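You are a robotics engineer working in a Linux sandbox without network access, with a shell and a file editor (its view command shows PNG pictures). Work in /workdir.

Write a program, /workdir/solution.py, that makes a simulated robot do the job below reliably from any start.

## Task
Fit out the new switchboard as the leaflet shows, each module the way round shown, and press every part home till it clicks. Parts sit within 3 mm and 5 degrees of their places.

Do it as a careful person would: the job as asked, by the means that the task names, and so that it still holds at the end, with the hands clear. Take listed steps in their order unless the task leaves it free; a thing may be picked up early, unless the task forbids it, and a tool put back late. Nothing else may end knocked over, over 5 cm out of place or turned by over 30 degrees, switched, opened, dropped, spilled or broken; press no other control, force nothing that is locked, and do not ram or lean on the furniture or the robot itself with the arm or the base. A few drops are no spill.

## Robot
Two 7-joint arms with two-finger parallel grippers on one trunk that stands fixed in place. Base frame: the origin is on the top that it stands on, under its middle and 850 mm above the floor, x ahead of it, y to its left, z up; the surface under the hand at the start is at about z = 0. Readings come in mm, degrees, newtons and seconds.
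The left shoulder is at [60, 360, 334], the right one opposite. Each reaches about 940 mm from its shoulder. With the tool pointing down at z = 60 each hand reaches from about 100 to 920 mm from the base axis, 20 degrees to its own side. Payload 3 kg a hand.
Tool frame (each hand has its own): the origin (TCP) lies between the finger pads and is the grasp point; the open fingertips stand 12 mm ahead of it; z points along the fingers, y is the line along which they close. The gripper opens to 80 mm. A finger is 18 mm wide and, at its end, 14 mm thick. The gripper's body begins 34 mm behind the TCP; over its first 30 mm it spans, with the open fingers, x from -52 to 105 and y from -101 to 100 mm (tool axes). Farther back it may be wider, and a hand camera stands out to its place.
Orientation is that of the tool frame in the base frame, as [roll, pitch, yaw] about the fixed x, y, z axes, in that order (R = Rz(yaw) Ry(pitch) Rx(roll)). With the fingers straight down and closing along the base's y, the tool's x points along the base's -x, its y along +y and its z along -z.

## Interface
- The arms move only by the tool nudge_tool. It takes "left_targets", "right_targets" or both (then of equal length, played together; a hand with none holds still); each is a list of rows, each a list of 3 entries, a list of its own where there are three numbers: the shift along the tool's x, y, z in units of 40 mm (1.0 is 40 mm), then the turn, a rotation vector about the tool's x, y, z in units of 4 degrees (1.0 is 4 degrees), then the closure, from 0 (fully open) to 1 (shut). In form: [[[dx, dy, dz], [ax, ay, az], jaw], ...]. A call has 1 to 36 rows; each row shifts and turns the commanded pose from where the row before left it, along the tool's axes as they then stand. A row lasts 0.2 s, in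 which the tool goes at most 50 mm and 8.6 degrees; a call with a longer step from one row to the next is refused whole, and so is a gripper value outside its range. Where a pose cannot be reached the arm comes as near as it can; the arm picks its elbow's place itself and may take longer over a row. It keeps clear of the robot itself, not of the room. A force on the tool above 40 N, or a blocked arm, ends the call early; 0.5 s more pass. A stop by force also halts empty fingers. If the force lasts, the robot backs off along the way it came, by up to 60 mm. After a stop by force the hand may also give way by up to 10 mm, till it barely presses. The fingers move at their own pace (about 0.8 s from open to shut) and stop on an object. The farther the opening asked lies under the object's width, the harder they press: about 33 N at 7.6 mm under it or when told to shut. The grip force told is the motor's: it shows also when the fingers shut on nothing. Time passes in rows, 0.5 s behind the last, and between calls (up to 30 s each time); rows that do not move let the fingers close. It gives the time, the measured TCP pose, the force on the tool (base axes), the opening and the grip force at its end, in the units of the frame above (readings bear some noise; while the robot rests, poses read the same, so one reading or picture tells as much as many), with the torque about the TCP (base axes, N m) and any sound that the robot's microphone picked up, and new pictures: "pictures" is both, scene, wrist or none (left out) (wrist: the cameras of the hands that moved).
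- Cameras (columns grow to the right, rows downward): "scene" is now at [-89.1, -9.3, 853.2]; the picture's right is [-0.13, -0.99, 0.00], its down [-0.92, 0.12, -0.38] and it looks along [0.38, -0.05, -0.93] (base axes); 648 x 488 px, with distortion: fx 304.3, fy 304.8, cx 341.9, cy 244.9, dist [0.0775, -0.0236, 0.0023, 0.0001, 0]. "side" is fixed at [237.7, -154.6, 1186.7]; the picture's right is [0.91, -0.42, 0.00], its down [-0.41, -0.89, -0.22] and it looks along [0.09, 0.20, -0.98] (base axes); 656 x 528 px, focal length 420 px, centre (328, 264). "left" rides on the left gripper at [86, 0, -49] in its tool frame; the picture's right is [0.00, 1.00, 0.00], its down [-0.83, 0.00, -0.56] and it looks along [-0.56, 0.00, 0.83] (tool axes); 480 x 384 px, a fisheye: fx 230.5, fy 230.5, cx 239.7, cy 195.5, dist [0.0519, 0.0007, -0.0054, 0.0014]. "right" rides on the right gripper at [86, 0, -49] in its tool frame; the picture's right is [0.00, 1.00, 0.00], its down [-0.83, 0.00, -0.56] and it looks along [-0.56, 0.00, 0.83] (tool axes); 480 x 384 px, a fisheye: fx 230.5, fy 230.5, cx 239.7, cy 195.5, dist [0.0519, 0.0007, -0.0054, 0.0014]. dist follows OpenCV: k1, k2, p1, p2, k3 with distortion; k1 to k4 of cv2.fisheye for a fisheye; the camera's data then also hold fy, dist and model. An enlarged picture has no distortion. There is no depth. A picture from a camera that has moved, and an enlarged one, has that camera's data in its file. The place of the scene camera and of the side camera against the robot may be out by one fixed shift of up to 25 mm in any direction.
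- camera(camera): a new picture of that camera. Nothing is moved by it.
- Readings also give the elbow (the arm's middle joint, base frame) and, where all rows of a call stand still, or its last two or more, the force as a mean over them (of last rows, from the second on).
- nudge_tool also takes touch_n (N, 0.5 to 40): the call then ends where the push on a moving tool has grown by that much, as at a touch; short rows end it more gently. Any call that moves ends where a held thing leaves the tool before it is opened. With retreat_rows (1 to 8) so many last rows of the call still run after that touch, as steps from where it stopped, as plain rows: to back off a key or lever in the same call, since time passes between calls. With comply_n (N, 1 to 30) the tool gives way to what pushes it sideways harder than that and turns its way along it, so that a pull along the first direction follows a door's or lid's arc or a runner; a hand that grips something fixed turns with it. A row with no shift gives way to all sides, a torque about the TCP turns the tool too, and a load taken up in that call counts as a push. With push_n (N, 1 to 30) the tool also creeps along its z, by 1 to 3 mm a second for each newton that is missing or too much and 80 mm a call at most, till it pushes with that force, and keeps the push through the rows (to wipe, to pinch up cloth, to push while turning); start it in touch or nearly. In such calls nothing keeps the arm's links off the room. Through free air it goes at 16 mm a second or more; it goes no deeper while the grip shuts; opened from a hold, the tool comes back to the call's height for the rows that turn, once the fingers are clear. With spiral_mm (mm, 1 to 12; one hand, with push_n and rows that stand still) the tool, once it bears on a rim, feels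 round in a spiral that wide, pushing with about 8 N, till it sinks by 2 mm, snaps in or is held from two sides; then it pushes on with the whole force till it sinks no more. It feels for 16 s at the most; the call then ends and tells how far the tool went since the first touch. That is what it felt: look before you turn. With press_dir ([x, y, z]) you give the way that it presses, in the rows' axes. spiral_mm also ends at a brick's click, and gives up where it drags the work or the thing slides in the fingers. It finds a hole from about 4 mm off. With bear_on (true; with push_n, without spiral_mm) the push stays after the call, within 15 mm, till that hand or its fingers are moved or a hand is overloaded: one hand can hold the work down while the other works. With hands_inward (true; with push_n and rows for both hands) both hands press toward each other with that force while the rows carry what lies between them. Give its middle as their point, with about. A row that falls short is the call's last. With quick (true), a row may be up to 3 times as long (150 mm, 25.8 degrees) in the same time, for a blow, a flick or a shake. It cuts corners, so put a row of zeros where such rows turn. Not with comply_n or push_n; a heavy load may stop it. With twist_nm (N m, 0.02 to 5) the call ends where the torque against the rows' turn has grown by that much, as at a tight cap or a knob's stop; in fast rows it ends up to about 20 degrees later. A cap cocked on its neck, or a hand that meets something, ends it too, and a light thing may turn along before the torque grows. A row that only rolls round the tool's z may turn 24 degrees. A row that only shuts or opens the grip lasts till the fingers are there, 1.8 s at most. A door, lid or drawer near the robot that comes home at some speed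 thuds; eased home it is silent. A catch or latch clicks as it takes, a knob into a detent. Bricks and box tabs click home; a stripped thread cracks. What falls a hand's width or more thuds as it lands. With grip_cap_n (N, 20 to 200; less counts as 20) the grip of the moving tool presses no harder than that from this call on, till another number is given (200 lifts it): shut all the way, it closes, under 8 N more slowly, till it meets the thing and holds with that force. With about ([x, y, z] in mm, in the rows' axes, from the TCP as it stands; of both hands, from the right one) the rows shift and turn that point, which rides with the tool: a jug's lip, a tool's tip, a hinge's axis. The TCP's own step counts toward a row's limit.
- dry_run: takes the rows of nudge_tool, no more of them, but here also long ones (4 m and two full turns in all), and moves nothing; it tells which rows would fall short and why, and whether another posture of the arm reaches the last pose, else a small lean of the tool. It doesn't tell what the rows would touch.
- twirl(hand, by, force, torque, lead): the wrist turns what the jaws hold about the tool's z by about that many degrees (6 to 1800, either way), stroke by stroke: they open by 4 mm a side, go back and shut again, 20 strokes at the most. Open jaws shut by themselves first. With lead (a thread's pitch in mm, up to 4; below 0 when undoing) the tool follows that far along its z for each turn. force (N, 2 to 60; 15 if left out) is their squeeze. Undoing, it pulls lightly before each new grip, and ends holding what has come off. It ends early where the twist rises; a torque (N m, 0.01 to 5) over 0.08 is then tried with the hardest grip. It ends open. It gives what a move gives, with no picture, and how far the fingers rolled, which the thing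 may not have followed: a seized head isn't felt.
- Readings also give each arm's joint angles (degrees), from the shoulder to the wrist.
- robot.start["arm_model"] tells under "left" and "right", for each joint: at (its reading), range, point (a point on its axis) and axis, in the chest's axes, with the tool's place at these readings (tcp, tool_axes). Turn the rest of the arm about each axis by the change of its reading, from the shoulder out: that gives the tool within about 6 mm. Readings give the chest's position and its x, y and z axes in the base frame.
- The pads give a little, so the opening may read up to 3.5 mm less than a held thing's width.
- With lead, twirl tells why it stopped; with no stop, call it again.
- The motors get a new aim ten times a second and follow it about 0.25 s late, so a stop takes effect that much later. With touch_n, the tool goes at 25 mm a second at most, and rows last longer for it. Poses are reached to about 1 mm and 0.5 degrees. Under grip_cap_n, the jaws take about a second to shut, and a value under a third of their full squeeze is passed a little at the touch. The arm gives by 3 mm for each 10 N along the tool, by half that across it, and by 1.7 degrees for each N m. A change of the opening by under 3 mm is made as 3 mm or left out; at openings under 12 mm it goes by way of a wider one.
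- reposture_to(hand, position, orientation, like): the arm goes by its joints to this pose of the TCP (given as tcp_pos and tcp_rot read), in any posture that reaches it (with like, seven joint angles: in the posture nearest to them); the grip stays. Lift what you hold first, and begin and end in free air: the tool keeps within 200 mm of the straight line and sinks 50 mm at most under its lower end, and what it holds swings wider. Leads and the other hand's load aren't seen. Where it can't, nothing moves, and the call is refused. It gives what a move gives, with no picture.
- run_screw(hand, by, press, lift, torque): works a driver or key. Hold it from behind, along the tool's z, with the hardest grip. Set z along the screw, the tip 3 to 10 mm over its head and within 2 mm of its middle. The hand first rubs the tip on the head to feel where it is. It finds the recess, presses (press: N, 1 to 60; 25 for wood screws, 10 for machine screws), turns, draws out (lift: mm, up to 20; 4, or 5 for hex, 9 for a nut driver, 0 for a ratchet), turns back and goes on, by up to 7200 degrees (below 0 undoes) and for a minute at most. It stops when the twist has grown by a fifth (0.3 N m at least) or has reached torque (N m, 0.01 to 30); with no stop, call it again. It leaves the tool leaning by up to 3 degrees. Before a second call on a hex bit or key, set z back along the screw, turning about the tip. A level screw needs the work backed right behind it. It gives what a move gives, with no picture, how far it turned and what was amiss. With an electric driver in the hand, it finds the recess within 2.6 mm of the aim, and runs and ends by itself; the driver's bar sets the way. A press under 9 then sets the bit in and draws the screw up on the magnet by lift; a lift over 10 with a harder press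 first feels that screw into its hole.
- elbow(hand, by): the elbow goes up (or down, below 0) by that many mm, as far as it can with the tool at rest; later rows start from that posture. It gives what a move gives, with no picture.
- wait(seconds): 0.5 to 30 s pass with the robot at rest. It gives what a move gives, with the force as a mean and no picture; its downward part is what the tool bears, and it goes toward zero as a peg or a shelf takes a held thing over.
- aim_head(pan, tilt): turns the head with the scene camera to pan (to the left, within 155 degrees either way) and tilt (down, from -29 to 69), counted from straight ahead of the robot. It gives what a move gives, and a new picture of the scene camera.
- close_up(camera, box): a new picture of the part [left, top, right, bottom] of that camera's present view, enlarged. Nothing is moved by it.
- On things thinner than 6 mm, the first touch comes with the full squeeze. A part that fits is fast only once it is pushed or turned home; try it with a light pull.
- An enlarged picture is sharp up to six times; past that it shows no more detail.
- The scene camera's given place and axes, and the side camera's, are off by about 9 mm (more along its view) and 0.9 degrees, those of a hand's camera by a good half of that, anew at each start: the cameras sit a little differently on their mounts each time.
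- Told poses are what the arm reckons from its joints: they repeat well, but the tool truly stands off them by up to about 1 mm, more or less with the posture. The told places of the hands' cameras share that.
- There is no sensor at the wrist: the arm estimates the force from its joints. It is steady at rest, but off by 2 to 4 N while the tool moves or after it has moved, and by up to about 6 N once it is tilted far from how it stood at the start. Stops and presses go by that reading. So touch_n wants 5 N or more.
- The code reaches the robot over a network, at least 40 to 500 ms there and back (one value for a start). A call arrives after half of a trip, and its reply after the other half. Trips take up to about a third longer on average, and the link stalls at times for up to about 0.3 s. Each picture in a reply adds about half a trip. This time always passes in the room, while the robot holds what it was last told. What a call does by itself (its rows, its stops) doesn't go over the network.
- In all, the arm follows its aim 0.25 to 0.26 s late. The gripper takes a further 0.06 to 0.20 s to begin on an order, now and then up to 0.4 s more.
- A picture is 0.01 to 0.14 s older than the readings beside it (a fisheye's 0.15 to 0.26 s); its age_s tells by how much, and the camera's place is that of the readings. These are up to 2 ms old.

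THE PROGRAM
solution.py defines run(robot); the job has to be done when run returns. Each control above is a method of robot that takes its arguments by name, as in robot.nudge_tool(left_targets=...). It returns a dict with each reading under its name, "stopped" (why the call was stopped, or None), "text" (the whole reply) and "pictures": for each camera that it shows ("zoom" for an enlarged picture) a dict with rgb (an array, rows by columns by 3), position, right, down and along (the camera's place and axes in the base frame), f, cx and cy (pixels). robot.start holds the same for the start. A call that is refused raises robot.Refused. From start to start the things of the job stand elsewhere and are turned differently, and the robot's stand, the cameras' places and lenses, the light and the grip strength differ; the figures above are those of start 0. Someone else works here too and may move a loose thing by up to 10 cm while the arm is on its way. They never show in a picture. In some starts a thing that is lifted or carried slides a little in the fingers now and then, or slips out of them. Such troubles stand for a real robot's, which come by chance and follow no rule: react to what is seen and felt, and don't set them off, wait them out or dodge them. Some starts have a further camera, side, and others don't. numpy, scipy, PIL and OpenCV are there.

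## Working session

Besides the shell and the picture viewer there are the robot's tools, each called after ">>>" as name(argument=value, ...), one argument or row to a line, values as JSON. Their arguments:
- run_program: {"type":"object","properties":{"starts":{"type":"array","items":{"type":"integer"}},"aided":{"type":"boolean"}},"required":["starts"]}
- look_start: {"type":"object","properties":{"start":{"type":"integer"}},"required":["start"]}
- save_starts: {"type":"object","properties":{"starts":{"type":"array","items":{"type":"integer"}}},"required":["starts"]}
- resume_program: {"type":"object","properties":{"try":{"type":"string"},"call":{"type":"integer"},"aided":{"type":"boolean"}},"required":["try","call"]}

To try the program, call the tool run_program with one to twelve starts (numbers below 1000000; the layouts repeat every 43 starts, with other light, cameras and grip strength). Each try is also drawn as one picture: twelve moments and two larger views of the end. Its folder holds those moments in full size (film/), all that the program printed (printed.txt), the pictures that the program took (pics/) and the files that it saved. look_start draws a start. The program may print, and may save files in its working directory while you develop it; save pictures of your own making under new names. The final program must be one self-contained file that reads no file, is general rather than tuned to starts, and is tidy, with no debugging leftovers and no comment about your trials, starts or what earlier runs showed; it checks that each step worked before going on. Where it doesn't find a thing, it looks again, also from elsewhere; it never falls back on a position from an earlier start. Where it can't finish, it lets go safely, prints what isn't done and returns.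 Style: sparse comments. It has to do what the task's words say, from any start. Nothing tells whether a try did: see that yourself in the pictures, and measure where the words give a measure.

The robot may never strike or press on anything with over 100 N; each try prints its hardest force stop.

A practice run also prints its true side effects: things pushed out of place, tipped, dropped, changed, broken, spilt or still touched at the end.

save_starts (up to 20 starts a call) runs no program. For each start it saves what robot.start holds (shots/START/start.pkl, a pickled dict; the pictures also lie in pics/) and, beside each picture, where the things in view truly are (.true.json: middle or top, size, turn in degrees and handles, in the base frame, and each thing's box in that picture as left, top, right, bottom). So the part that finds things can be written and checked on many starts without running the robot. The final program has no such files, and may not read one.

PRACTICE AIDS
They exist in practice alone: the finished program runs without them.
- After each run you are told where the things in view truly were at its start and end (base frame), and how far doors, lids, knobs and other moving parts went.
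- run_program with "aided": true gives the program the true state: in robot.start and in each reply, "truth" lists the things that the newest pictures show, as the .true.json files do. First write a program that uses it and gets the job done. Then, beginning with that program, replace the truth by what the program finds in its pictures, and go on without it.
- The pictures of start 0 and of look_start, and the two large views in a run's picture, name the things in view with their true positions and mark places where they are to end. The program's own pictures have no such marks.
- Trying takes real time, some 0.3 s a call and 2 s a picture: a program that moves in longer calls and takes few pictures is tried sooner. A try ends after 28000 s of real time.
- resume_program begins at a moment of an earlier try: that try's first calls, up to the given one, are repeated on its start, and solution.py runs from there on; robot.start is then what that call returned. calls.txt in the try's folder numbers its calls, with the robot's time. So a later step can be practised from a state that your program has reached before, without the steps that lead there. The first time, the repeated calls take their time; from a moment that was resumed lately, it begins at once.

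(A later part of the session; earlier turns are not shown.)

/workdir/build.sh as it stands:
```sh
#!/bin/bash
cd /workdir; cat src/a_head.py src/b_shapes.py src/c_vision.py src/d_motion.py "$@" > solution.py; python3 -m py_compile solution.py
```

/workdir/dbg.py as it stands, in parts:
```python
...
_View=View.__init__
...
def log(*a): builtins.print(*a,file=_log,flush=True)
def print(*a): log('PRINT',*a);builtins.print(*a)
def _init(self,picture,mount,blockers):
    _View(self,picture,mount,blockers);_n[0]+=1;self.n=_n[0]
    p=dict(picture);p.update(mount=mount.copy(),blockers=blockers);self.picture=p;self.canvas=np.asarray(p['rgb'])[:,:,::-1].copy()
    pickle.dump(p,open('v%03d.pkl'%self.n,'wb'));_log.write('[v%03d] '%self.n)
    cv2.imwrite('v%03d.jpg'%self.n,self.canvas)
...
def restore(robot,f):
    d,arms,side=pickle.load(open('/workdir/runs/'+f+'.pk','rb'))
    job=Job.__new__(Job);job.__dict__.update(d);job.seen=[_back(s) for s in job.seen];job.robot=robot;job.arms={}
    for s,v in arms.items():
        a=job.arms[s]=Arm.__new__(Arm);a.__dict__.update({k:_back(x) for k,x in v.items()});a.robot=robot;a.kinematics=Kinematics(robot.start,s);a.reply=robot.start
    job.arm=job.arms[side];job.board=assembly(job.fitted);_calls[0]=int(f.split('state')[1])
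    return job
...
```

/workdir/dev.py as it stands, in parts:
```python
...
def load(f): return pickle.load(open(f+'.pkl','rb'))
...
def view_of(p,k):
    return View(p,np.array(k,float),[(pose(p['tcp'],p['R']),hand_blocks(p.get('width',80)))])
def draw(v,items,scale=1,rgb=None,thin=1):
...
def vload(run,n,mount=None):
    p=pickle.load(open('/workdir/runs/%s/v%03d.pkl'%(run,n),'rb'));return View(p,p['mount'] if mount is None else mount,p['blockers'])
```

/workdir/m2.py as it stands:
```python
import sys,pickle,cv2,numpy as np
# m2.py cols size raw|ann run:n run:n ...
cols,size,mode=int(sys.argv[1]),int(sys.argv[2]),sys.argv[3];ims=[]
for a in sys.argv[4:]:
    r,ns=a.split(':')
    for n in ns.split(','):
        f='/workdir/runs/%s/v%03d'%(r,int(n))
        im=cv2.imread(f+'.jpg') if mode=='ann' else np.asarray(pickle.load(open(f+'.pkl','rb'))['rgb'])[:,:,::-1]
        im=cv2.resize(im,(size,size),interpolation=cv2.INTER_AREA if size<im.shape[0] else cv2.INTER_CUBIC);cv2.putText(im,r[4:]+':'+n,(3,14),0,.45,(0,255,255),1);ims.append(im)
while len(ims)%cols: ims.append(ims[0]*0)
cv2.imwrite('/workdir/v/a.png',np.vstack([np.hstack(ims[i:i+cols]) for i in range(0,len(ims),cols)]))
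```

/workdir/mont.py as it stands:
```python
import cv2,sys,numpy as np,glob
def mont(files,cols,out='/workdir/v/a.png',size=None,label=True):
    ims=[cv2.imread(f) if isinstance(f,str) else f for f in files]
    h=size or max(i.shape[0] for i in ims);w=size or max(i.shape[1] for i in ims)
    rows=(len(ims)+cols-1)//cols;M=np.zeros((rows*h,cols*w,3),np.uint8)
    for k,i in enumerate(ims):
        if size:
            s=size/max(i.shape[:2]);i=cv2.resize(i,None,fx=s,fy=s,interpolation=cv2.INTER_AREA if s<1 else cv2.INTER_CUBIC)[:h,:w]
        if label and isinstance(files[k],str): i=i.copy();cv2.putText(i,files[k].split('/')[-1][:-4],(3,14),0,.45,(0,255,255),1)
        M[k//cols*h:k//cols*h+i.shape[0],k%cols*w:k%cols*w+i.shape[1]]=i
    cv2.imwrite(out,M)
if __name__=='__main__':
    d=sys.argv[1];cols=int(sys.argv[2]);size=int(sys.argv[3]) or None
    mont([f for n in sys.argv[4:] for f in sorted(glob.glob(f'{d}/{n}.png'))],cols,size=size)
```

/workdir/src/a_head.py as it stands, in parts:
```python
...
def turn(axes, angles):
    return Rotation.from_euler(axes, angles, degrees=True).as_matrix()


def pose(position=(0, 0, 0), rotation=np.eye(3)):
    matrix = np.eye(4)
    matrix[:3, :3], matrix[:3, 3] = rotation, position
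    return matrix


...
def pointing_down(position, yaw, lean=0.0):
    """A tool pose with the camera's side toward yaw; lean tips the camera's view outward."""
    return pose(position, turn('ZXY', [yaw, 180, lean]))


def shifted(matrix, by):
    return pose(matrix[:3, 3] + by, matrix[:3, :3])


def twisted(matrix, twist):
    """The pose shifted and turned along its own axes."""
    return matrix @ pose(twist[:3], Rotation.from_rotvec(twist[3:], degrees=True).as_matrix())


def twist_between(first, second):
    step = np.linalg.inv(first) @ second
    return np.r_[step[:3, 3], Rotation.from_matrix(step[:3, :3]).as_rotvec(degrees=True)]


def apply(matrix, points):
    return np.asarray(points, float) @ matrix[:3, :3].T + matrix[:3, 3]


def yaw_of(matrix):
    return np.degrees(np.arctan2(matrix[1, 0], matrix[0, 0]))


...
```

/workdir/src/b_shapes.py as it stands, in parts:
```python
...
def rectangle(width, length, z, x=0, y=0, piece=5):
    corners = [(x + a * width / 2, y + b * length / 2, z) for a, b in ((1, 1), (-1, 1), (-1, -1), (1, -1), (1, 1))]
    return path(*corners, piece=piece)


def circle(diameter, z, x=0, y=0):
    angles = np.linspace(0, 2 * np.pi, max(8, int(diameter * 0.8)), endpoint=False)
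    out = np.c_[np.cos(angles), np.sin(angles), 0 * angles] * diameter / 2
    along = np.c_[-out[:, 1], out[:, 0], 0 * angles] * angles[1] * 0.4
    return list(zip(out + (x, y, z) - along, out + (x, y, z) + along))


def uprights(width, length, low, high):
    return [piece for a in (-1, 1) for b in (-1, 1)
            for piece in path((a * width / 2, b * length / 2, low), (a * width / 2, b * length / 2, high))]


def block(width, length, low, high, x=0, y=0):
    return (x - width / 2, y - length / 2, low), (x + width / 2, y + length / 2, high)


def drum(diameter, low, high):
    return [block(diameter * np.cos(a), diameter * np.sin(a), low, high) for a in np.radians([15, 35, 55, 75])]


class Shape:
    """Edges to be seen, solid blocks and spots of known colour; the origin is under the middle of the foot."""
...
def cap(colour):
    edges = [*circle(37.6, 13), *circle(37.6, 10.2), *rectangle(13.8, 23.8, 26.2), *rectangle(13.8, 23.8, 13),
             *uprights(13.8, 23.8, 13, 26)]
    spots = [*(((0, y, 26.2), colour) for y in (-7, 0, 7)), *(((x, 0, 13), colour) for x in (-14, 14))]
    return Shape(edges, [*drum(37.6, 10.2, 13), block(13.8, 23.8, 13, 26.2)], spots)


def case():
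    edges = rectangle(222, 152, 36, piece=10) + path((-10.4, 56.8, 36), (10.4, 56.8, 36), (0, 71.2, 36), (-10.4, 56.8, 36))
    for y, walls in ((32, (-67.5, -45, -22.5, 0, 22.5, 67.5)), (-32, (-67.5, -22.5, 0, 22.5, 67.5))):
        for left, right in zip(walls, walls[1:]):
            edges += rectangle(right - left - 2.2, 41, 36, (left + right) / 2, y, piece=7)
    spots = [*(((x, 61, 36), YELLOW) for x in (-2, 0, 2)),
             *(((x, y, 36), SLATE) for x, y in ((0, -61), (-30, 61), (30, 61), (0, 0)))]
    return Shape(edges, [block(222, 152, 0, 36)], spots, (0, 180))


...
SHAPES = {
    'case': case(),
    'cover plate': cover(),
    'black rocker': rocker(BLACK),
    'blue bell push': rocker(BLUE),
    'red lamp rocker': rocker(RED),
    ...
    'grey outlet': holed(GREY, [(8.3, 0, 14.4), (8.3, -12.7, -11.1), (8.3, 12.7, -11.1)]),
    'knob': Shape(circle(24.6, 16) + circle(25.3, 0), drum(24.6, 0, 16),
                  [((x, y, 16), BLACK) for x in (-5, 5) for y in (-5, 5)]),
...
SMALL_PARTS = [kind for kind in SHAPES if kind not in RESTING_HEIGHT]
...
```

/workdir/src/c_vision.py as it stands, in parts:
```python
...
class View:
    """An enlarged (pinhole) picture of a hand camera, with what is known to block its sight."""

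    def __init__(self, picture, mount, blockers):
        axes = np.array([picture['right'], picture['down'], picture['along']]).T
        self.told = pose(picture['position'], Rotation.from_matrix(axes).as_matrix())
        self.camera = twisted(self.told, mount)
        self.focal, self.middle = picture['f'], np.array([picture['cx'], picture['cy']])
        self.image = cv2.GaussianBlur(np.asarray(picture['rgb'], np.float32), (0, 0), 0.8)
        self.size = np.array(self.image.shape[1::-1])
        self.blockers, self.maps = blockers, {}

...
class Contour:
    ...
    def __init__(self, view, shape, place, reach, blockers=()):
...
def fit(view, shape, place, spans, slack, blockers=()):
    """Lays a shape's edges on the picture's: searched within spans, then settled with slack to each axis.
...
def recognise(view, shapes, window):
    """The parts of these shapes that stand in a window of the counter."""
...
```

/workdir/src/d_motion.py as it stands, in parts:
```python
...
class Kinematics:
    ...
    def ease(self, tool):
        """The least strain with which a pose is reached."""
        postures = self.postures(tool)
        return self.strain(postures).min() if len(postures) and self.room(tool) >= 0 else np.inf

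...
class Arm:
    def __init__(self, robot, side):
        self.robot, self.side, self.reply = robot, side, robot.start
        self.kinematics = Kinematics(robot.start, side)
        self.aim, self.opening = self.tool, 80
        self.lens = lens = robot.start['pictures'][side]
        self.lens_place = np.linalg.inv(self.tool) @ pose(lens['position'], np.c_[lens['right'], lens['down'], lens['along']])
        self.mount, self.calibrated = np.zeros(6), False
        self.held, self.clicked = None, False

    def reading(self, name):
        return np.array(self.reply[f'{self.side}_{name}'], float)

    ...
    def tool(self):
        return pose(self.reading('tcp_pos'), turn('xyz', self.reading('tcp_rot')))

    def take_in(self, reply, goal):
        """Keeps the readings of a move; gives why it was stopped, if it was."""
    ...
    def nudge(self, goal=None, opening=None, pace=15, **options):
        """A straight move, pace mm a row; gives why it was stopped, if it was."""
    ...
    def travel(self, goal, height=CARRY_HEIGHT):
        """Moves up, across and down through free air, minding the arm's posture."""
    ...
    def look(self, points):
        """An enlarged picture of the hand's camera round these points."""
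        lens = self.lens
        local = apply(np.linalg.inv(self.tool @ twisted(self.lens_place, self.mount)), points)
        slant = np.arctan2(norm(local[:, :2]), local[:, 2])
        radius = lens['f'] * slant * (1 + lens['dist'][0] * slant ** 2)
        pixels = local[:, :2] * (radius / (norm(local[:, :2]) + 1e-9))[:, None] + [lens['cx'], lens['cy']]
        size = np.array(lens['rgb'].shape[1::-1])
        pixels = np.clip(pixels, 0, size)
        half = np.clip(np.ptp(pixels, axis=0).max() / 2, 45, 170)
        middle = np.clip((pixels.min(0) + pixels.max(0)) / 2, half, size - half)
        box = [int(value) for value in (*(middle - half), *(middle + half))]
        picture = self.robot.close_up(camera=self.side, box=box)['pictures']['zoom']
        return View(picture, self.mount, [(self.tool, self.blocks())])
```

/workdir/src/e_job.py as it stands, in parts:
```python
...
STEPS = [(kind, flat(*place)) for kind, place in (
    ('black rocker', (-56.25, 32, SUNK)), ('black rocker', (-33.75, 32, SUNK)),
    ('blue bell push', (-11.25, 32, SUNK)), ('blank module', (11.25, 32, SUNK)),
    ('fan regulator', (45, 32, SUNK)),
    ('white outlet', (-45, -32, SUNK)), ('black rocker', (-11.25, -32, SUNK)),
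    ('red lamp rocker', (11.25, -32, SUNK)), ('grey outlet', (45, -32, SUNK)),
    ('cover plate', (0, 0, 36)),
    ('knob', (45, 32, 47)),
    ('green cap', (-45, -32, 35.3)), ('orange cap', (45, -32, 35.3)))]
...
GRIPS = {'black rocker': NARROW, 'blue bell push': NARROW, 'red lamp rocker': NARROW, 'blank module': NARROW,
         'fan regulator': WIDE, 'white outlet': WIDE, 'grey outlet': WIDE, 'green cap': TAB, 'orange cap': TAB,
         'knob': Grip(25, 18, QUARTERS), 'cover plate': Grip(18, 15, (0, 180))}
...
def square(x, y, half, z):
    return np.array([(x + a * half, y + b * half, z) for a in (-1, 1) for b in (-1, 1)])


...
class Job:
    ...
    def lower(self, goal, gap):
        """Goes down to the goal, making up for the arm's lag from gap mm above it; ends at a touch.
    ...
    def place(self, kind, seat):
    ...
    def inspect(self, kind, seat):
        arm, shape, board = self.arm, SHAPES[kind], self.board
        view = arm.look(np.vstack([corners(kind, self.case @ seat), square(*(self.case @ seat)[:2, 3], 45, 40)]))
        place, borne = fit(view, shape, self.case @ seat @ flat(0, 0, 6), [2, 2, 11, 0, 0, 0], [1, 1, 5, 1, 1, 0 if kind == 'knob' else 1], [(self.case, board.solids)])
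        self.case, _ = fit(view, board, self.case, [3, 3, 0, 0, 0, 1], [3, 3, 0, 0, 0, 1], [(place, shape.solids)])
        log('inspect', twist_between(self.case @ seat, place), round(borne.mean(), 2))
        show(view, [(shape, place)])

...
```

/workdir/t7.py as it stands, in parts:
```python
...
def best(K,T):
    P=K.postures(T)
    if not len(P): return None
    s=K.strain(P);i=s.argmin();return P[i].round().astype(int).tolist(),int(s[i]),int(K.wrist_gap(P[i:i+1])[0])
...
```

View /workdir/v/a.png

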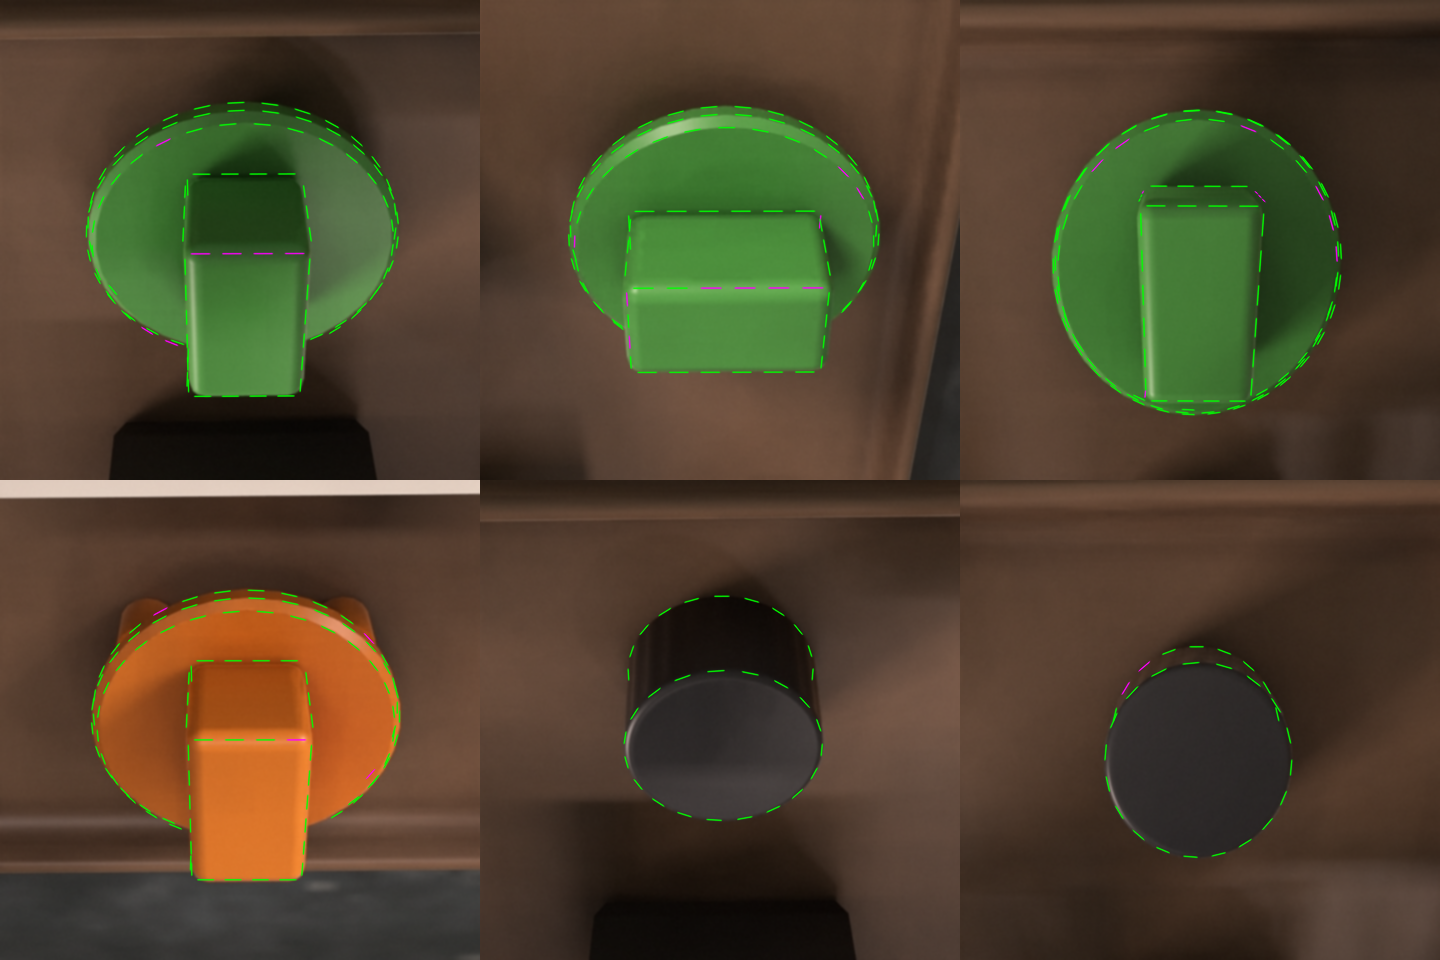

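```bash
cd /workdir && python3 - <<'EOF'
s=open('src/b_shapes.py').read()
a=s.index("    edges = [*circle(37.6, 13)");b=s.index("def case()")
s=s[:a]+'''    edges = [*circle(39.9, 9), *circle(39.9, 11), *circle(38.1, 12.3), *rectangle(13.5, 22.6, 26.2, piece=4),
             *rectangle(13.6, 23.9, 12.3, piece=4), *uprights(14, 23.1, 13.3, 25.2)]
    spots = [*(((0, y, 26.2), colour) for y in (-7, 0, 7)), *(((x, 0, 12.3), colour) for x in (-14, 14))]
    return Shape(edges, [*drum(39.9, 9, 11), *drum(38.1, 11, 12.3), block(13.5, 22.6, 12.3, 26.2)], spots)


'''+s[b:]
s=s.replace("circle(24.6, 16) + circle(25.3, 0)","circle(24.6, 16) + circle(25.6, 0.4)")
open('src/b_shapes.py','w').write(s)
s=open('src/e_job.py').read()
s=s.replace("(45, 32, 47)","(45, 32, 45.5)").replace("35.3","36.5")
open('src/e_job.py','w').write(s)
EOF
cat > t11.py <<'EOF'
from dev import *
for run in ('017_start3','017_start8','017_start27','017_start9'):
    for n,y in ((5,150),(6,300),(7,450)):
        v=vload(run,n);f=recognise(v,{k:SHAPES[k] for k in SMALL_PARTS},(305,y,100))
        print(run,n,[(s.kind[:6],s.place[:2,3].round().astype(int).tolist(),round(s.support,2)) for s in f if 'cap' in s.kind or 'knob' in s.kind],len(f))
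for run,n,k,xy in (('017_start3',72,'green cap',(379,395)),('017_start3',85,'orange cap',(379,235)),('017_start8',87,'green cap',(379,395)),('017_start27',69,'green cap',(379,295)),('017_start27',74,'orange cap',(379,135))):
    f=recognise(vload(run,n),{k:SHAPES[k] for k in SMALL_PARTS},(*xy,42));print(run,xy,[(s.kind,s.place[:2,3],round(yaw_of(s.place),1),round(s.support,2)) for s in f])
# held: tool-frame position with z free and z fixed
for run,n,k in (('017_start3',73,'green cap'),('017_start3',74,'green cap'),('017_start3',86,'orange cap'),('017_start8',88,'green cap'),('017_start8',93,'orange cap'),('017_start27',70,'green cap'),('017_start27',75,'orange cap')):
    v=vload(run,n);tool=v.blockers[0][0];h=tool@np.linalg.inv(pointing_down((0,0,27),90))
    o=[]
    for sp,sl in (([3,3,0,0,0,0],[3,3,0,.5,.5,1]),([3,3,3,0,0,0],[3,3,3,.5,.5,1])):
        p,b=fit(v,SHAPES[k],h,sp,sl);o+=[(np.linalg.inv(tool)@p)[:3,3],round(b.mean(),2)]
    print(run,n,*o)
EOF
python3 t11.py; python3 m2.py 3 480 ann 017_start9:23,5,6 017_start8:5,6,7
```

```text
017_start3 5 [('orange', [379, 236], np.float64(0.56))] 4
017_start3 6 [('orange', [378, 236], np.float64(0.6)), ('green ', [379, 396], np.float64(0.5)), ('knob', [378, 315], np.float64(0.46)), ('knob', [215, 339], np.float64(0.35))] 12
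017_start3 7 [('green ', [378, 396], np.float64(0.57))] 4
017_start8 5 [('orange', [379, 235], np.float64(0.54))] 3
017_start8 6 [('orange', [379, 235], np.float64(0.55)), ('green ', [379, 395], np.float64(0.52)), ('knob', [379, 315], np.float64(0.46))] 11
017_start8 7 [('green ', [379, 395], np.float64(0.54))] 4
017_start27 5 [('orange', [379, 136], np.float64(0.51)), ('knob', [379, 216], np.float64(0.62))] 8
017_start27 6 [('green ', [379, 296], np.float64(0.5)), ('knob', [379, 216], np.float64(0.62))] 7
017_start27 7 [] 0
017_start9 5 [('orange', [373, 228], np.float64(0.51))] 3
017_start9 6 [('orange', [374, 228], np.float64(0.5)), ('green ', [385, 388], np.float64(0.44)), ('knob', [379, 308], np.float64(0.36))] 11
017_start9 7 [('green ', [385, 387], np.float64(0.52))] 4
017_start3 (379, 395) [('green cap', array([377.82, 395.22]), np.float64(-90.2), np.float64(0.74))]
017_start3 (379, 235) [('orange cap', array([378.51, 235.4 ]), np.float64(88.5), np.float64(0.66))]
017_start8 (379, 395) [('green cap', array([379.87, 395.49]), np.float64(89.4), np.float64(0.63))]
017_start27 (379, 295) [('green cap', array([378.93, 295.49]), np.float64(89.9), np.float64(0.67))]
017_start27 (379, 135) [('orange cap', array([378.31, 135.68]), np.float64(-90.9), np.float64(0.67))]
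017_start3 73 [ 0.24  0.22 27.  ] 0.79 [ 0.86  0.23 26.31] 0.81
017_start3 74 [-0.13  0.72 27.  ] 0.79 [ 0.46  0.75 26.32] 0.8
017_start3 86 [ 0.03  0.43 27.  ] 0.8 [-0.61  0.44 27.7 ] 0.81
017_start8 88 [ 2.24 -0.5  27.  ] 0.61 [-0.86  0.2  30.35] 0.8
017_start8 93 [-0.36  0.5  27.  ] 0.72 [-0.98  0.55 27.58] 0.75
017_start27 70 [-1.06  0.29 27.  ] 0.71 [-1.1   0.28 27.02] 0.72
017_start27 75 [-1.58 -0.43 27.  ] 0.68 [-0.98 -0.42 26.42] 0.7
```

View /workdir/v/a.png

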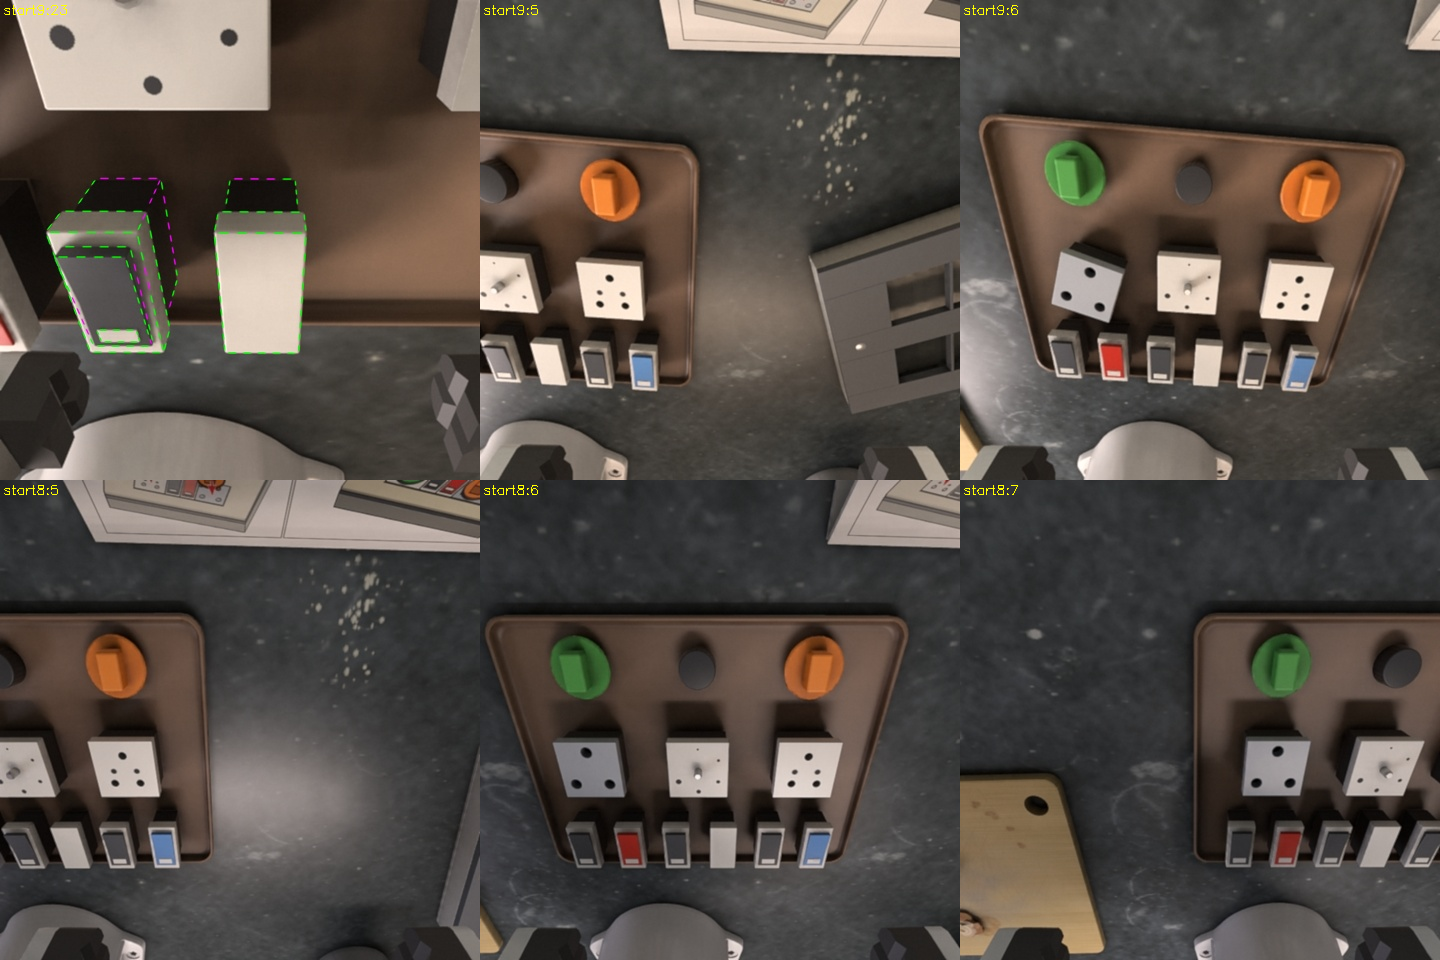

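```bash
cd /workdir && cat > t12.py <<'EOF'
from dev import *
import re
exec(open('src/d_motion.py').read());exec(open('src/e_job.py').read())
for run in sys.argv[1:]:
    kind=None;o=[]
    for l in open(f'runs/{run}/log.txt'):
        m=re.match('===== (.*) t ',l)
        if m: kind=m[1];first=True
        m=re.search(r'\[v(\d+)\] held',l)
        if m and first and kind!='cover plate':
            first=False;v=vload(run,int(m[1]));tool=v.blockers[0][0];g=GRIPS[kind];best=None
            for yaw in g.yaws:
                h=tool@np.linalg.inv(pointing_down((0,0,g.height),yaw))
                p,b=fit(v,SHAPES[kind],h,[3,3,5,0,0,0],[3,3,3,1,1,0 if kind=='knob' else 1])
                if best is None or b.mean()>best[1]: best=(np.linalg.inv(tool)@p)[:3,3]-[0,0,g.height],b.mean()
            o.append('%s %s %.2f'%(kind[:5],best[0].round(1),best[1]))
    print(run,*o,sep='\n   ')
EOF
python3 t12.py 017_start3 017_start8 017_start9 017_start27; grep -B3 -A1 "lower end" runs/017_start9/log.txt | grep "lower end\|close" | head -20
```

```text
017_start3
   black [ 1.7  0.4 -0.2] 0.81
   black [0.1 0.4 1.7] 0.86
   blue  [-1.7 -0.3 -0.5] 0.79
   blank [-0.2  0.7  0.3] 0.81
   fan r [-1.1 -0.2 -0.4] 0.80
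   white [ 2.5 -0.6 -0.7] 0.82
   black [-0.4  0.6  0.5] 0.83
   red l [0.9 0.4 0.3] 0.85
   grey  [ 0.1 -0.   2.7] 0.83
   knob [ 0.4 -0.2 -0.7] 0.66
   green [ 0.8  0.2 -0.8] 0.82
   orang [-0.8  0.4  0.9] 0.79
017_start8
   black [0.1 0.3 0.5] 0.77
   black [-1.   0.7  2.4] 0.80
   blue  [-1.4 -0.1  0.9] 0.74
   blank [1.  0.3 0.2] 0.82
   fan r [-0.8  0.4  0.3] 0.78
   white [-0.3  0.6  2.3] 0.81
   black [-0.1  0.2  0.8] 0.77
   red l [0.2 0.5 0.6] 0.78
   grey  [0.3 0.5 0.5] 0.79
   knob [-0.3 -0.2 -0.6] 0.70
   green [-0.9  0.2  3.4] 0.82
   orang [-1.   0.5  0.5] 0.78
017_start9
   black [-0.6  0.6  1.7] 0.79
   black [-1.2  0.4  1. ] 0.80
   blue  [-0.1 -0.7  0.2] 0.77
017_start27
   black [0.  1.  0.2] 0.76
   black [-0.6 -0.5  0.4] 0.78
   blue  [-1.2  0.5  0.3] 0.82
   blank [ 0.4 -0.7 -0.3] 0.75
   fan r [-0.3  0.4  0.4] 0.76
   white [ 1.3 -0.2 -0.7] 0.72
   black [ 0.2  0.7 -0.1] 0.79
   red l [0.1 0.7 0.2] 0.80
   grey  [ 0.  -0.4 -0.2] 0.75
   knob [ 0.5 -0.3 -0.3] 0.79
   green [-1.1  0.3 -0. ] 0.73
   orang [-0.9 -0.4 -0.7] 0.70
[v008] close black rocker [235.77 257.01   4.  ] -93.9 sup 0.81 ev 42 cost 135
lower end [-0.07  0.29  0.5 ] [-0.1  0.4  2.4]
lower end [-0.24  0.08  2.5 ] [-0.5  1.3  6.4]
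lower end [-1.1  -0.49 10.2 ] [-0.5  0.1  2. ]
[v013] close black rocker [247.58 417.06   4.  ] -94.0 sup 0.82 ev 40 cost 153
lower end [0.62 0.14 0.2 ] [-0.6 -0.5  1.7]
lower end [ 0.21 -0.53  2.  ] [0.2 1.4 6.7]
lower end [ 0.5 -0.3  9.5] [1.  0.5 1.9]
[v018] close blue bell push [233.39 217.59   4.  ] -94.0 sup 0.79 ev 36 cost 97
lower end [0.41 0.01 0.3 ] [ 1.  -0.7  2.4]
lower end [-0.1  -0.26  1.8 ] [0.1 1.9 6.9]
lower end [ 0.17 -0.75  9.6 ] [-1.4  0.6  1.2]
[v023] close blank module [238.7  297.61   4.  ] 85.9 sup 0.89 ev 22 cost 191
lower end [0.3  0.49 8.4 ] [0.  0.4 3. ]
```

```bash
cd /workdir && cat > t13.py <<'EOF'
from dev import *
run='017_start9'
st=pickle.load(open('shots/9/start.pkl','rb'));l=st['pictures']['left']
T0=pose(st['left_tcp_pos'],turn('xyz',st['left_tcp_rot']));LP=np.linalg.inv(T0)@pose(l['position'],np.c_[l['right'],l['down'],l['along']])
print(LP)
for n in range(1,24):
    v=vload(run,n);tool=v.blockers[0][0];p=pickle.load(open(f'runs/{run}/v{n:03d}.pkl','rb'))
    print(n,(np.linalg.inv(tool)@v.told)[:3,3],p.get('age_s'),[k for k in p if k not in('rgb','position','right','down','along','mount','blockers')] if n==1 else '')
EOF
python3 t13.py; sed -n 174,190p runs/017_start9/calls.txt
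```

```text
[[ -0.    -0.83  -0.56  86.  ]
 [  1.    -0.     0.     0.5 ]
 [ -0.    -0.56   0.83 -48.7 ]
 [  0.     0.     0.     1.  ]]
1 [ 86.4   -0.84 -49.3 ] 0.238 ['f', 'cx', 'cy', 'age_s']
2 [ 85.36   0.57 -48.8 ] 0.225 
3 [ 86.65  -0.25 -49.3 ] 0.222 
4 [ 86.48  -0.5  -48.95] 0.244 
5 [ 85.96  -0.47 -48.35] 0.248 
6 [ 86.19  -0.86 -48.85] 0.228 
7 [ 85.89  -0.55 -48.85] 0.228 
8 [ 85.97  -0.7  -49.15] 0.226 
9 [ 85.46   0.55 -48.45] 0.245 
10 [ 85.66   0.24 -48.85] 0.222 
11 [ 85.87   0.45 -48.65] 0.233 
12 [ 85.67   0.53 -49.15] 0.238 
13 [ 85.93  -0.12 -49.  ] 0.249 
14 [ 85.74   0.42 -48.85] 0.229 
15 [ 85.93   0.6  -48.75] 0.248 
16 [ 85.9    0.7  -48.75] 0.223 
17 [ 86.     0.53 -49.1 ] 0.243 
18 [ 85.9    0.84 -49.1 ] 0.236 
19 [ 85.97  -0.48 -49.1 ] 0.242 
20 [ 86.15  -0.5  -49.1 ] 0.218 
21 [ 86.38  -0.44 -48.8 ] 0.237 
22 [ 85.93  -0.39 -48.9 ] 0.233 
23 [ 85.94  -0.62 -48.95] 0.248 
174 272.8 s reposture_to
175 274.6 s reposture_to
176 276.9 s reposture_to
177 278.1 s reposture_to
178 279.3 s reposture_to
179 281.0 s reposture_to
180 281.3 s close_up
181 284.8 s nudge_tool
182 285.8 s nudge_tool
183 287.3 s nudge_tool
184 288.8 s nudge_tool
185 290.0 s nudge_tool
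```

```bash
cd /workdir && cat > t13.py <<'EOF'
from dev import *
for run,s in (('017_start9',9),('017_start3',3)):
  st=pickle.load(open(f'shots/{s}/start.pkl','rb'));l=st['pictures']['left']
  T0=pose(st['left_tcp_pos'],turn('xyz',st['left_tcp_rot']));LP=np.linalg.inv(T0)@pose(l['position'],np.c_[l['right'],l['down'],l['along']])
  for n in range(1,24,1 if s==9 else 2):
    v=vload(run,n);tool=v.blockers[0][0]
    print(n,int(yaw_of(tool)),v.told[:3,3]-apply(tool,[86,0,-49]),twist_between(tool@LP,v.told)[3:])
EOF
python3 t13.py
```

```text
1 0 [0.4  0.84 0.3 ] [-0.17 -0.06 -0.11]
2 -159 [ 0.4   0.76 -0.2 ] [-0.02 -0.    0.09]
3 110 [-0.46  0.52  0.3 ] [ 0.01 -0.02 -0.21]
4 20 [ 0.27  0.63 -0.05] [-0.09 -0.14 -0.21]
5 0 [-0.04  0.47 -0.65] [-0.19 -0.18 -0.12]
6 0 [ 0.19  0.86 -0.15] [-0.18 -0.25 -0.13]
7 0 [-0.11  0.55 -0.15] [-0.15 -0.17 -0.09]
8 -3 [0.02 0.71 0.15] [-0.2  -0.08 -0.06]
9 -159 [ 0.31  0.71 -0.55] [0.03 0.05 0.08]
10 -159 [ 0.23  0.35 -0.15] [ 0.04  0.05 -0.02]
11 -159 [-0.04  0.47 -0.35] [0.03 0.07 0.05]
12 -159 [0.12 0.61 0.15] [ 0.   -0.03  0.05]
13 -4 [-0.06  0.13  0.  ] [-0.15 -0.17 -0.04]
14 -159 [ 0.1   0.49 -0.15] [-0.01  0.    0.05]
15 -159 [-0.15  0.59 -0.25] [-0.03 -0.    0.01]
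16 -159 [-0.15  0.69 -0.25] [-0.03 -0.03  0.01]
17 -159 [-0.19  0.5   0.1 ] [ 0.03  0.02 -0.01]
18 175 [0.16 0.83 0.1 ] [-0.07 -0.05 -0.03]
19 20 [-0.2   0.44  0.1 ] [-0.12 -0.17 -0.1 ]
20 20 [-0.03  0.52  0.1 ] [-0.08 -0.14 -0.06]
21 20 [ 0.2   0.54 -0.2 ] [-0.1  -0.19 -0.13]
22 20 [-0.2   0.34 -0.1 ] [-0.14 -0.15 -0.05]
23 -4 [-0.02  0.62 -0.05] [-0.16 -0.18 -0.07]
1 0 [0.11 1.06 0.45] [ 0.12  0.07 -0.09]
3 20 [ 0.18  0.78 -0.2 ] [ 0.13  0.01 -0.17]
5 0 [-0.1   0.09 -0.1 ] [ 0.12 -0.16  0.02]
7 0 [0.1  0.49 0.  ] [ 0.12 -0.04 -0.03]
9 110 [-0.12  0.52 -0.2 ] [0.09 0.04 0.  ]
11 110 [-0.17  0.39  0.05] [ 0.15 -0.06 -0.01]
13 0 [-0.21  0.81 -0.25] [ 0.17 -0.01 -0.04]
15 110 [-0.    0.56 -0.3 ] [ 0.12 -0.   -0.04]
17 110 [-0.01  0.41 -0.05] [ 0.07  0.01 -0.03]
19 -69 [0.23 0.54 0.35] [ 0.11 -0.06 -0.01]
21 -69 [-0.24  0.5  -0.2 ] [ 0.05 -0.05 -0.01]
23 0 [0.03 0.58 0.  ] [ 0.17 -0.1  -0.02]
```

```bash
cd /workdir && python3 - <<'EOF'
s=open('src/c_vision.py').read()
s=s.replace('''    def __init__(self, picture, mount, blockers):
        axes = np.array([picture['right'], picture['down'], picture['along']]).T
        self.told = pose(picture['position'], Rotation.from_matrix(axes).as_matrix())
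        self.camera = twisted(self.told, mount)
''','''    def __init__(self, picture, told, mount, blockers):
        self.told, self.camera = told, twisted(told, mount)
''')
open('src/c_vision.py','w').write(s)
s=open('src/d_motion.py').read()
s=s.replace("return View(picture, self.mount, [","return View(picture, self.tool @ self.lens_place, self.mount, [")
s=s.replace("self.lens_place = np.linalg.inv(self.tool) @ pose(lens['position'], np.c_[lens['right'], lens['down'], lens['along']])",
"""axes = Rotation.from_matrix(np.c_[lens['right'], lens['down'], lens['along']]).as_matrix()
        self.lens_place = np.linalg.inv(self.tool) @ pose(lens['position'], axes)""")
open('src/d_motion.py','w').write(s)
s=open('dbg.py').read()
s=s.replace("def _init(self,picture,mount,blockers):\n    _View(self,picture,mount,blockers)","def _init(self,picture,told,mount,blockers):\n    _View(self,picture,told,mount,blockers)").replace("p.update(mount=mount.copy(),","p.update(told=told,mount=mount.copy(),")
open('dbg.py','w').write(s)
s=open('dev.py').read()
s=s.replace("return View(p,np.array(k,float),","return View(p,told_of(p),np.array(k,float),").replace("return View(p,p['mount']","return View(p,told_of(p),p['mount']")
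s+='''def told_of(p):
    return p['told'] if 'told' in p else pose(p['position'],Rotation.from_matrix(np.c_[p['right'],p['down'],p['along']]).as_matrix())
'''
open('dev.py','w').write(s)
EOF
cat > e6.py <<'EOF'

def run(robot):
    job=restore(robot,'017_start3/state509');a=job.arm
    kind,seat=STEPS[9]
    job.inspect(kind,seat)
    C=job.case
    opts=[]
    for yaw,lean in ((90,12),(-90,-12)):
        t=C@pointing_down((0,-3,44),yaw,lean)@pose((-9*np.sign(lean),0,-12))
        log(yaw,lean,t[:3,3],'z axis in case',C[:3,:3].T@t[:3,2],'edges',apply(np.linalg.inv(C)@t,[(9,0,12),(-9,0,12)]),a.kinematics.ease(t))
        opts.append((a.kinematics.ease(t),t))
    t=min(opts,key=lambda o:o[0])[1]
    a.travel(pointing_down(t[:3,3]+(0,0,25),yaw_of(t)))
    a.nudge(shifted(t,(0,0,20)),opening=0);a.nudge()
    log('z',job.lower(shifted(t,(0,0,-2)),16)-2)
    a.look(square(*C[:2,3],60,45))
    r=robot.nudge_tool(right_targets=[[[0,0,0],[0,0,0],1]]*3,push_n=28,spiral_mm=4,press_dir=(a.tool[:3,:3].T@[0,0,-1]).tolist())
    a.take_in(r,a.aim);a.aim=a.tool
    log(r['text'][r['text'].index('chest axes'):],a.tool[:3,3]-t[:3,3],a.reading('wrist_force'))
    a.look(square(*C[:2,3],60,45))
    a.nudge(shifted(t,(0,0,25)));a.nudge(opening=80)
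    job.inspect(kind,seat)
EOF
./build.sh src/e_job.py e6.py dbg.py; sed -n 507,511p runs/017_start3/calls.txt
```

```text
507 727.4 s close_up
508 728.8 s nudge_tool
509 729.7 s nudge_tool
510 730.7 s nudge_tool
511 733.5 s nudge_tool
```

>>> resume_program(
  try="017_start3",
  call=508,
)

```text
start 3: the program ran to its end; ended at 761 s after 15 calls; force stops 0; side effects: none; picture: runs/019_start3/film.png
truly, at the start (base frame, mm): switchboard case middle [260.0, 10.0, 18.0], turned 20.0 degrees; black rocker middle [239.0, 335.0, 23.0], turned -90.0 degrees; black rocker middle [239.0, 415.0, 23.0], turned -90.0 degrees; blue bell push middle [239.0, 215.0, 23.0], turned -90.0 degrees; blank module middle [239.0, 295.0, 21.0], turned -90.0 degrees; fan regulator middle [313.0, 315.0, 25.0], turned -90.0 degrees; white outlet module middle [313.0, 235.0, 21.0], turned -90.0 degrees; black rocker middle [239.0, 255.0, 23.0], turned -90.0 degrees; red lamp rocker middle [239.0, 375.0, 23.0], turned -90.0 degrees; grey outlet module middle [313.0, 395.0, 21.0], turned -90.0 degrees; black fan knob middle [379.0, 315.0, 12.0], turned -90.0 degrees; green safety cap middle [379.0, 395.0, 17.0], turned -90.0 degrees; cover plate middle [289.0, -334.0, 20.0], turned -80.0 degrees; orange safety cap middle [379.0, 235.0, 17.0], turned -90.0 degrees; switchboard leaflet middle [549.0, -33.0, 133.0], turned -90.0 degrees; ceiling light switch middle [638.0, 374.0, 265.0], turned to 7.0 degrees (shut -7.0, open 7.0)
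truly, at the end (base frame, mm): switchboard case middle [267.0, 21.0, 18.0], turned 22.0 degrees; black rocker middle [268.0, -14.0, 31.0], turned 22.0 degrees; black rocker middle [224.0, 38.0, 32.0], turned 22.0 degrees; blue bell push middle [245.0, 46.0, 31.0], turned 22.0 degrees; blank module middle [265.0, 55.0, 29.0], turned 22.0 degrees; fan regulator middle [297.0, 67.0, 33.0], turned 21.0 degrees; white outlet module middle [237.0, -26.0, 29.0], turned 22.0 degrees; black rocker middle [203.0, 29.0, 32.0], turned 22.0 degrees; red lamp rocker middle [289.0, -5.0, 31.0], turned 21.0 degrees; grey outlet module middle [320.0, 7.0, 29.0], turned 22.0 degrees; black fan knob middle [379.0, 315.0, 12.0], turned -90.0 degrees; green safety cap middle [379.0, 395.0, 17.0], turned -90.0 degrees; cover plate middle [269.0, 22.0, 46.0], turned -158.0 degrees; orange safety cap middle [379.0, 235.0, 17.0], turned -90.0 degrees; switchboard leaflet middle [549.0, -33.0, 133.0], turned -90.0 degrees; ceiling light switch middle [638.0, 374.0, 265.0], turned to 7.0 degrees (shut -7.0, open 7.0)
truly, parts that move: ceiling light switch turns from -7 (shut) to 7 (open) degrees: 7 at the start, 7 to 7 on the way, 7 at the end; sink light switch turns from -7 (shut) to 7 (open) degrees: -7 at the start, -7 to -7 on the way, -7 at the end; right socket switch turns from -7 (shut) to 7 (open) degrees: -7 at the start, -7 to -7 on the way, -7 at the end; kettle lid turns from 0 (shut) to 80 (open) degrees: -0 at the start, -0 to -0 on the way, -0 at the end
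```

```bash
cd /workdir; cat runs/019_start3/log.txt | cut -c1-600; python3 m2.py 3 480 ann 019_start3:1,2,4 017_start3:61,62,64
```

```text
[v001] inspect [ 1.67 -1.97  9.04  1.11  0.52  0.23] 0.61
90 12 [266.55  -4.26  53.87] z axis in case [ 0.    0.21 -0.98] edges [[ -0.    -3.    44.  ]
 [ -0.   -20.61  40.26]] 5.5158599429940205
-90 -12 [266.55  -4.26  53.87] z axis in case [-0.    0.21 -0.98] edges [[ -0.   -20.61  40.26]
 [ -0.    -3.    44.  ]] 4.0742592040961085
lower end [-0.55  0.16 12.83] [ 1.  -0.6 -0.1]
z 10.833434068751018
[v002] chest axes: [[1.0, 0.0, 0.0001], [0.0, 1.0, 0.0], [-0.0001, 0.0, 1.0]] [-7.75  0.66  7.63] [ 0.6 -6.3  8.7]
[v003] [v004] inspect [-2.61 -3.29  6.11 -0.05 -0.21 -0.12] 0.35
END calls 524
```

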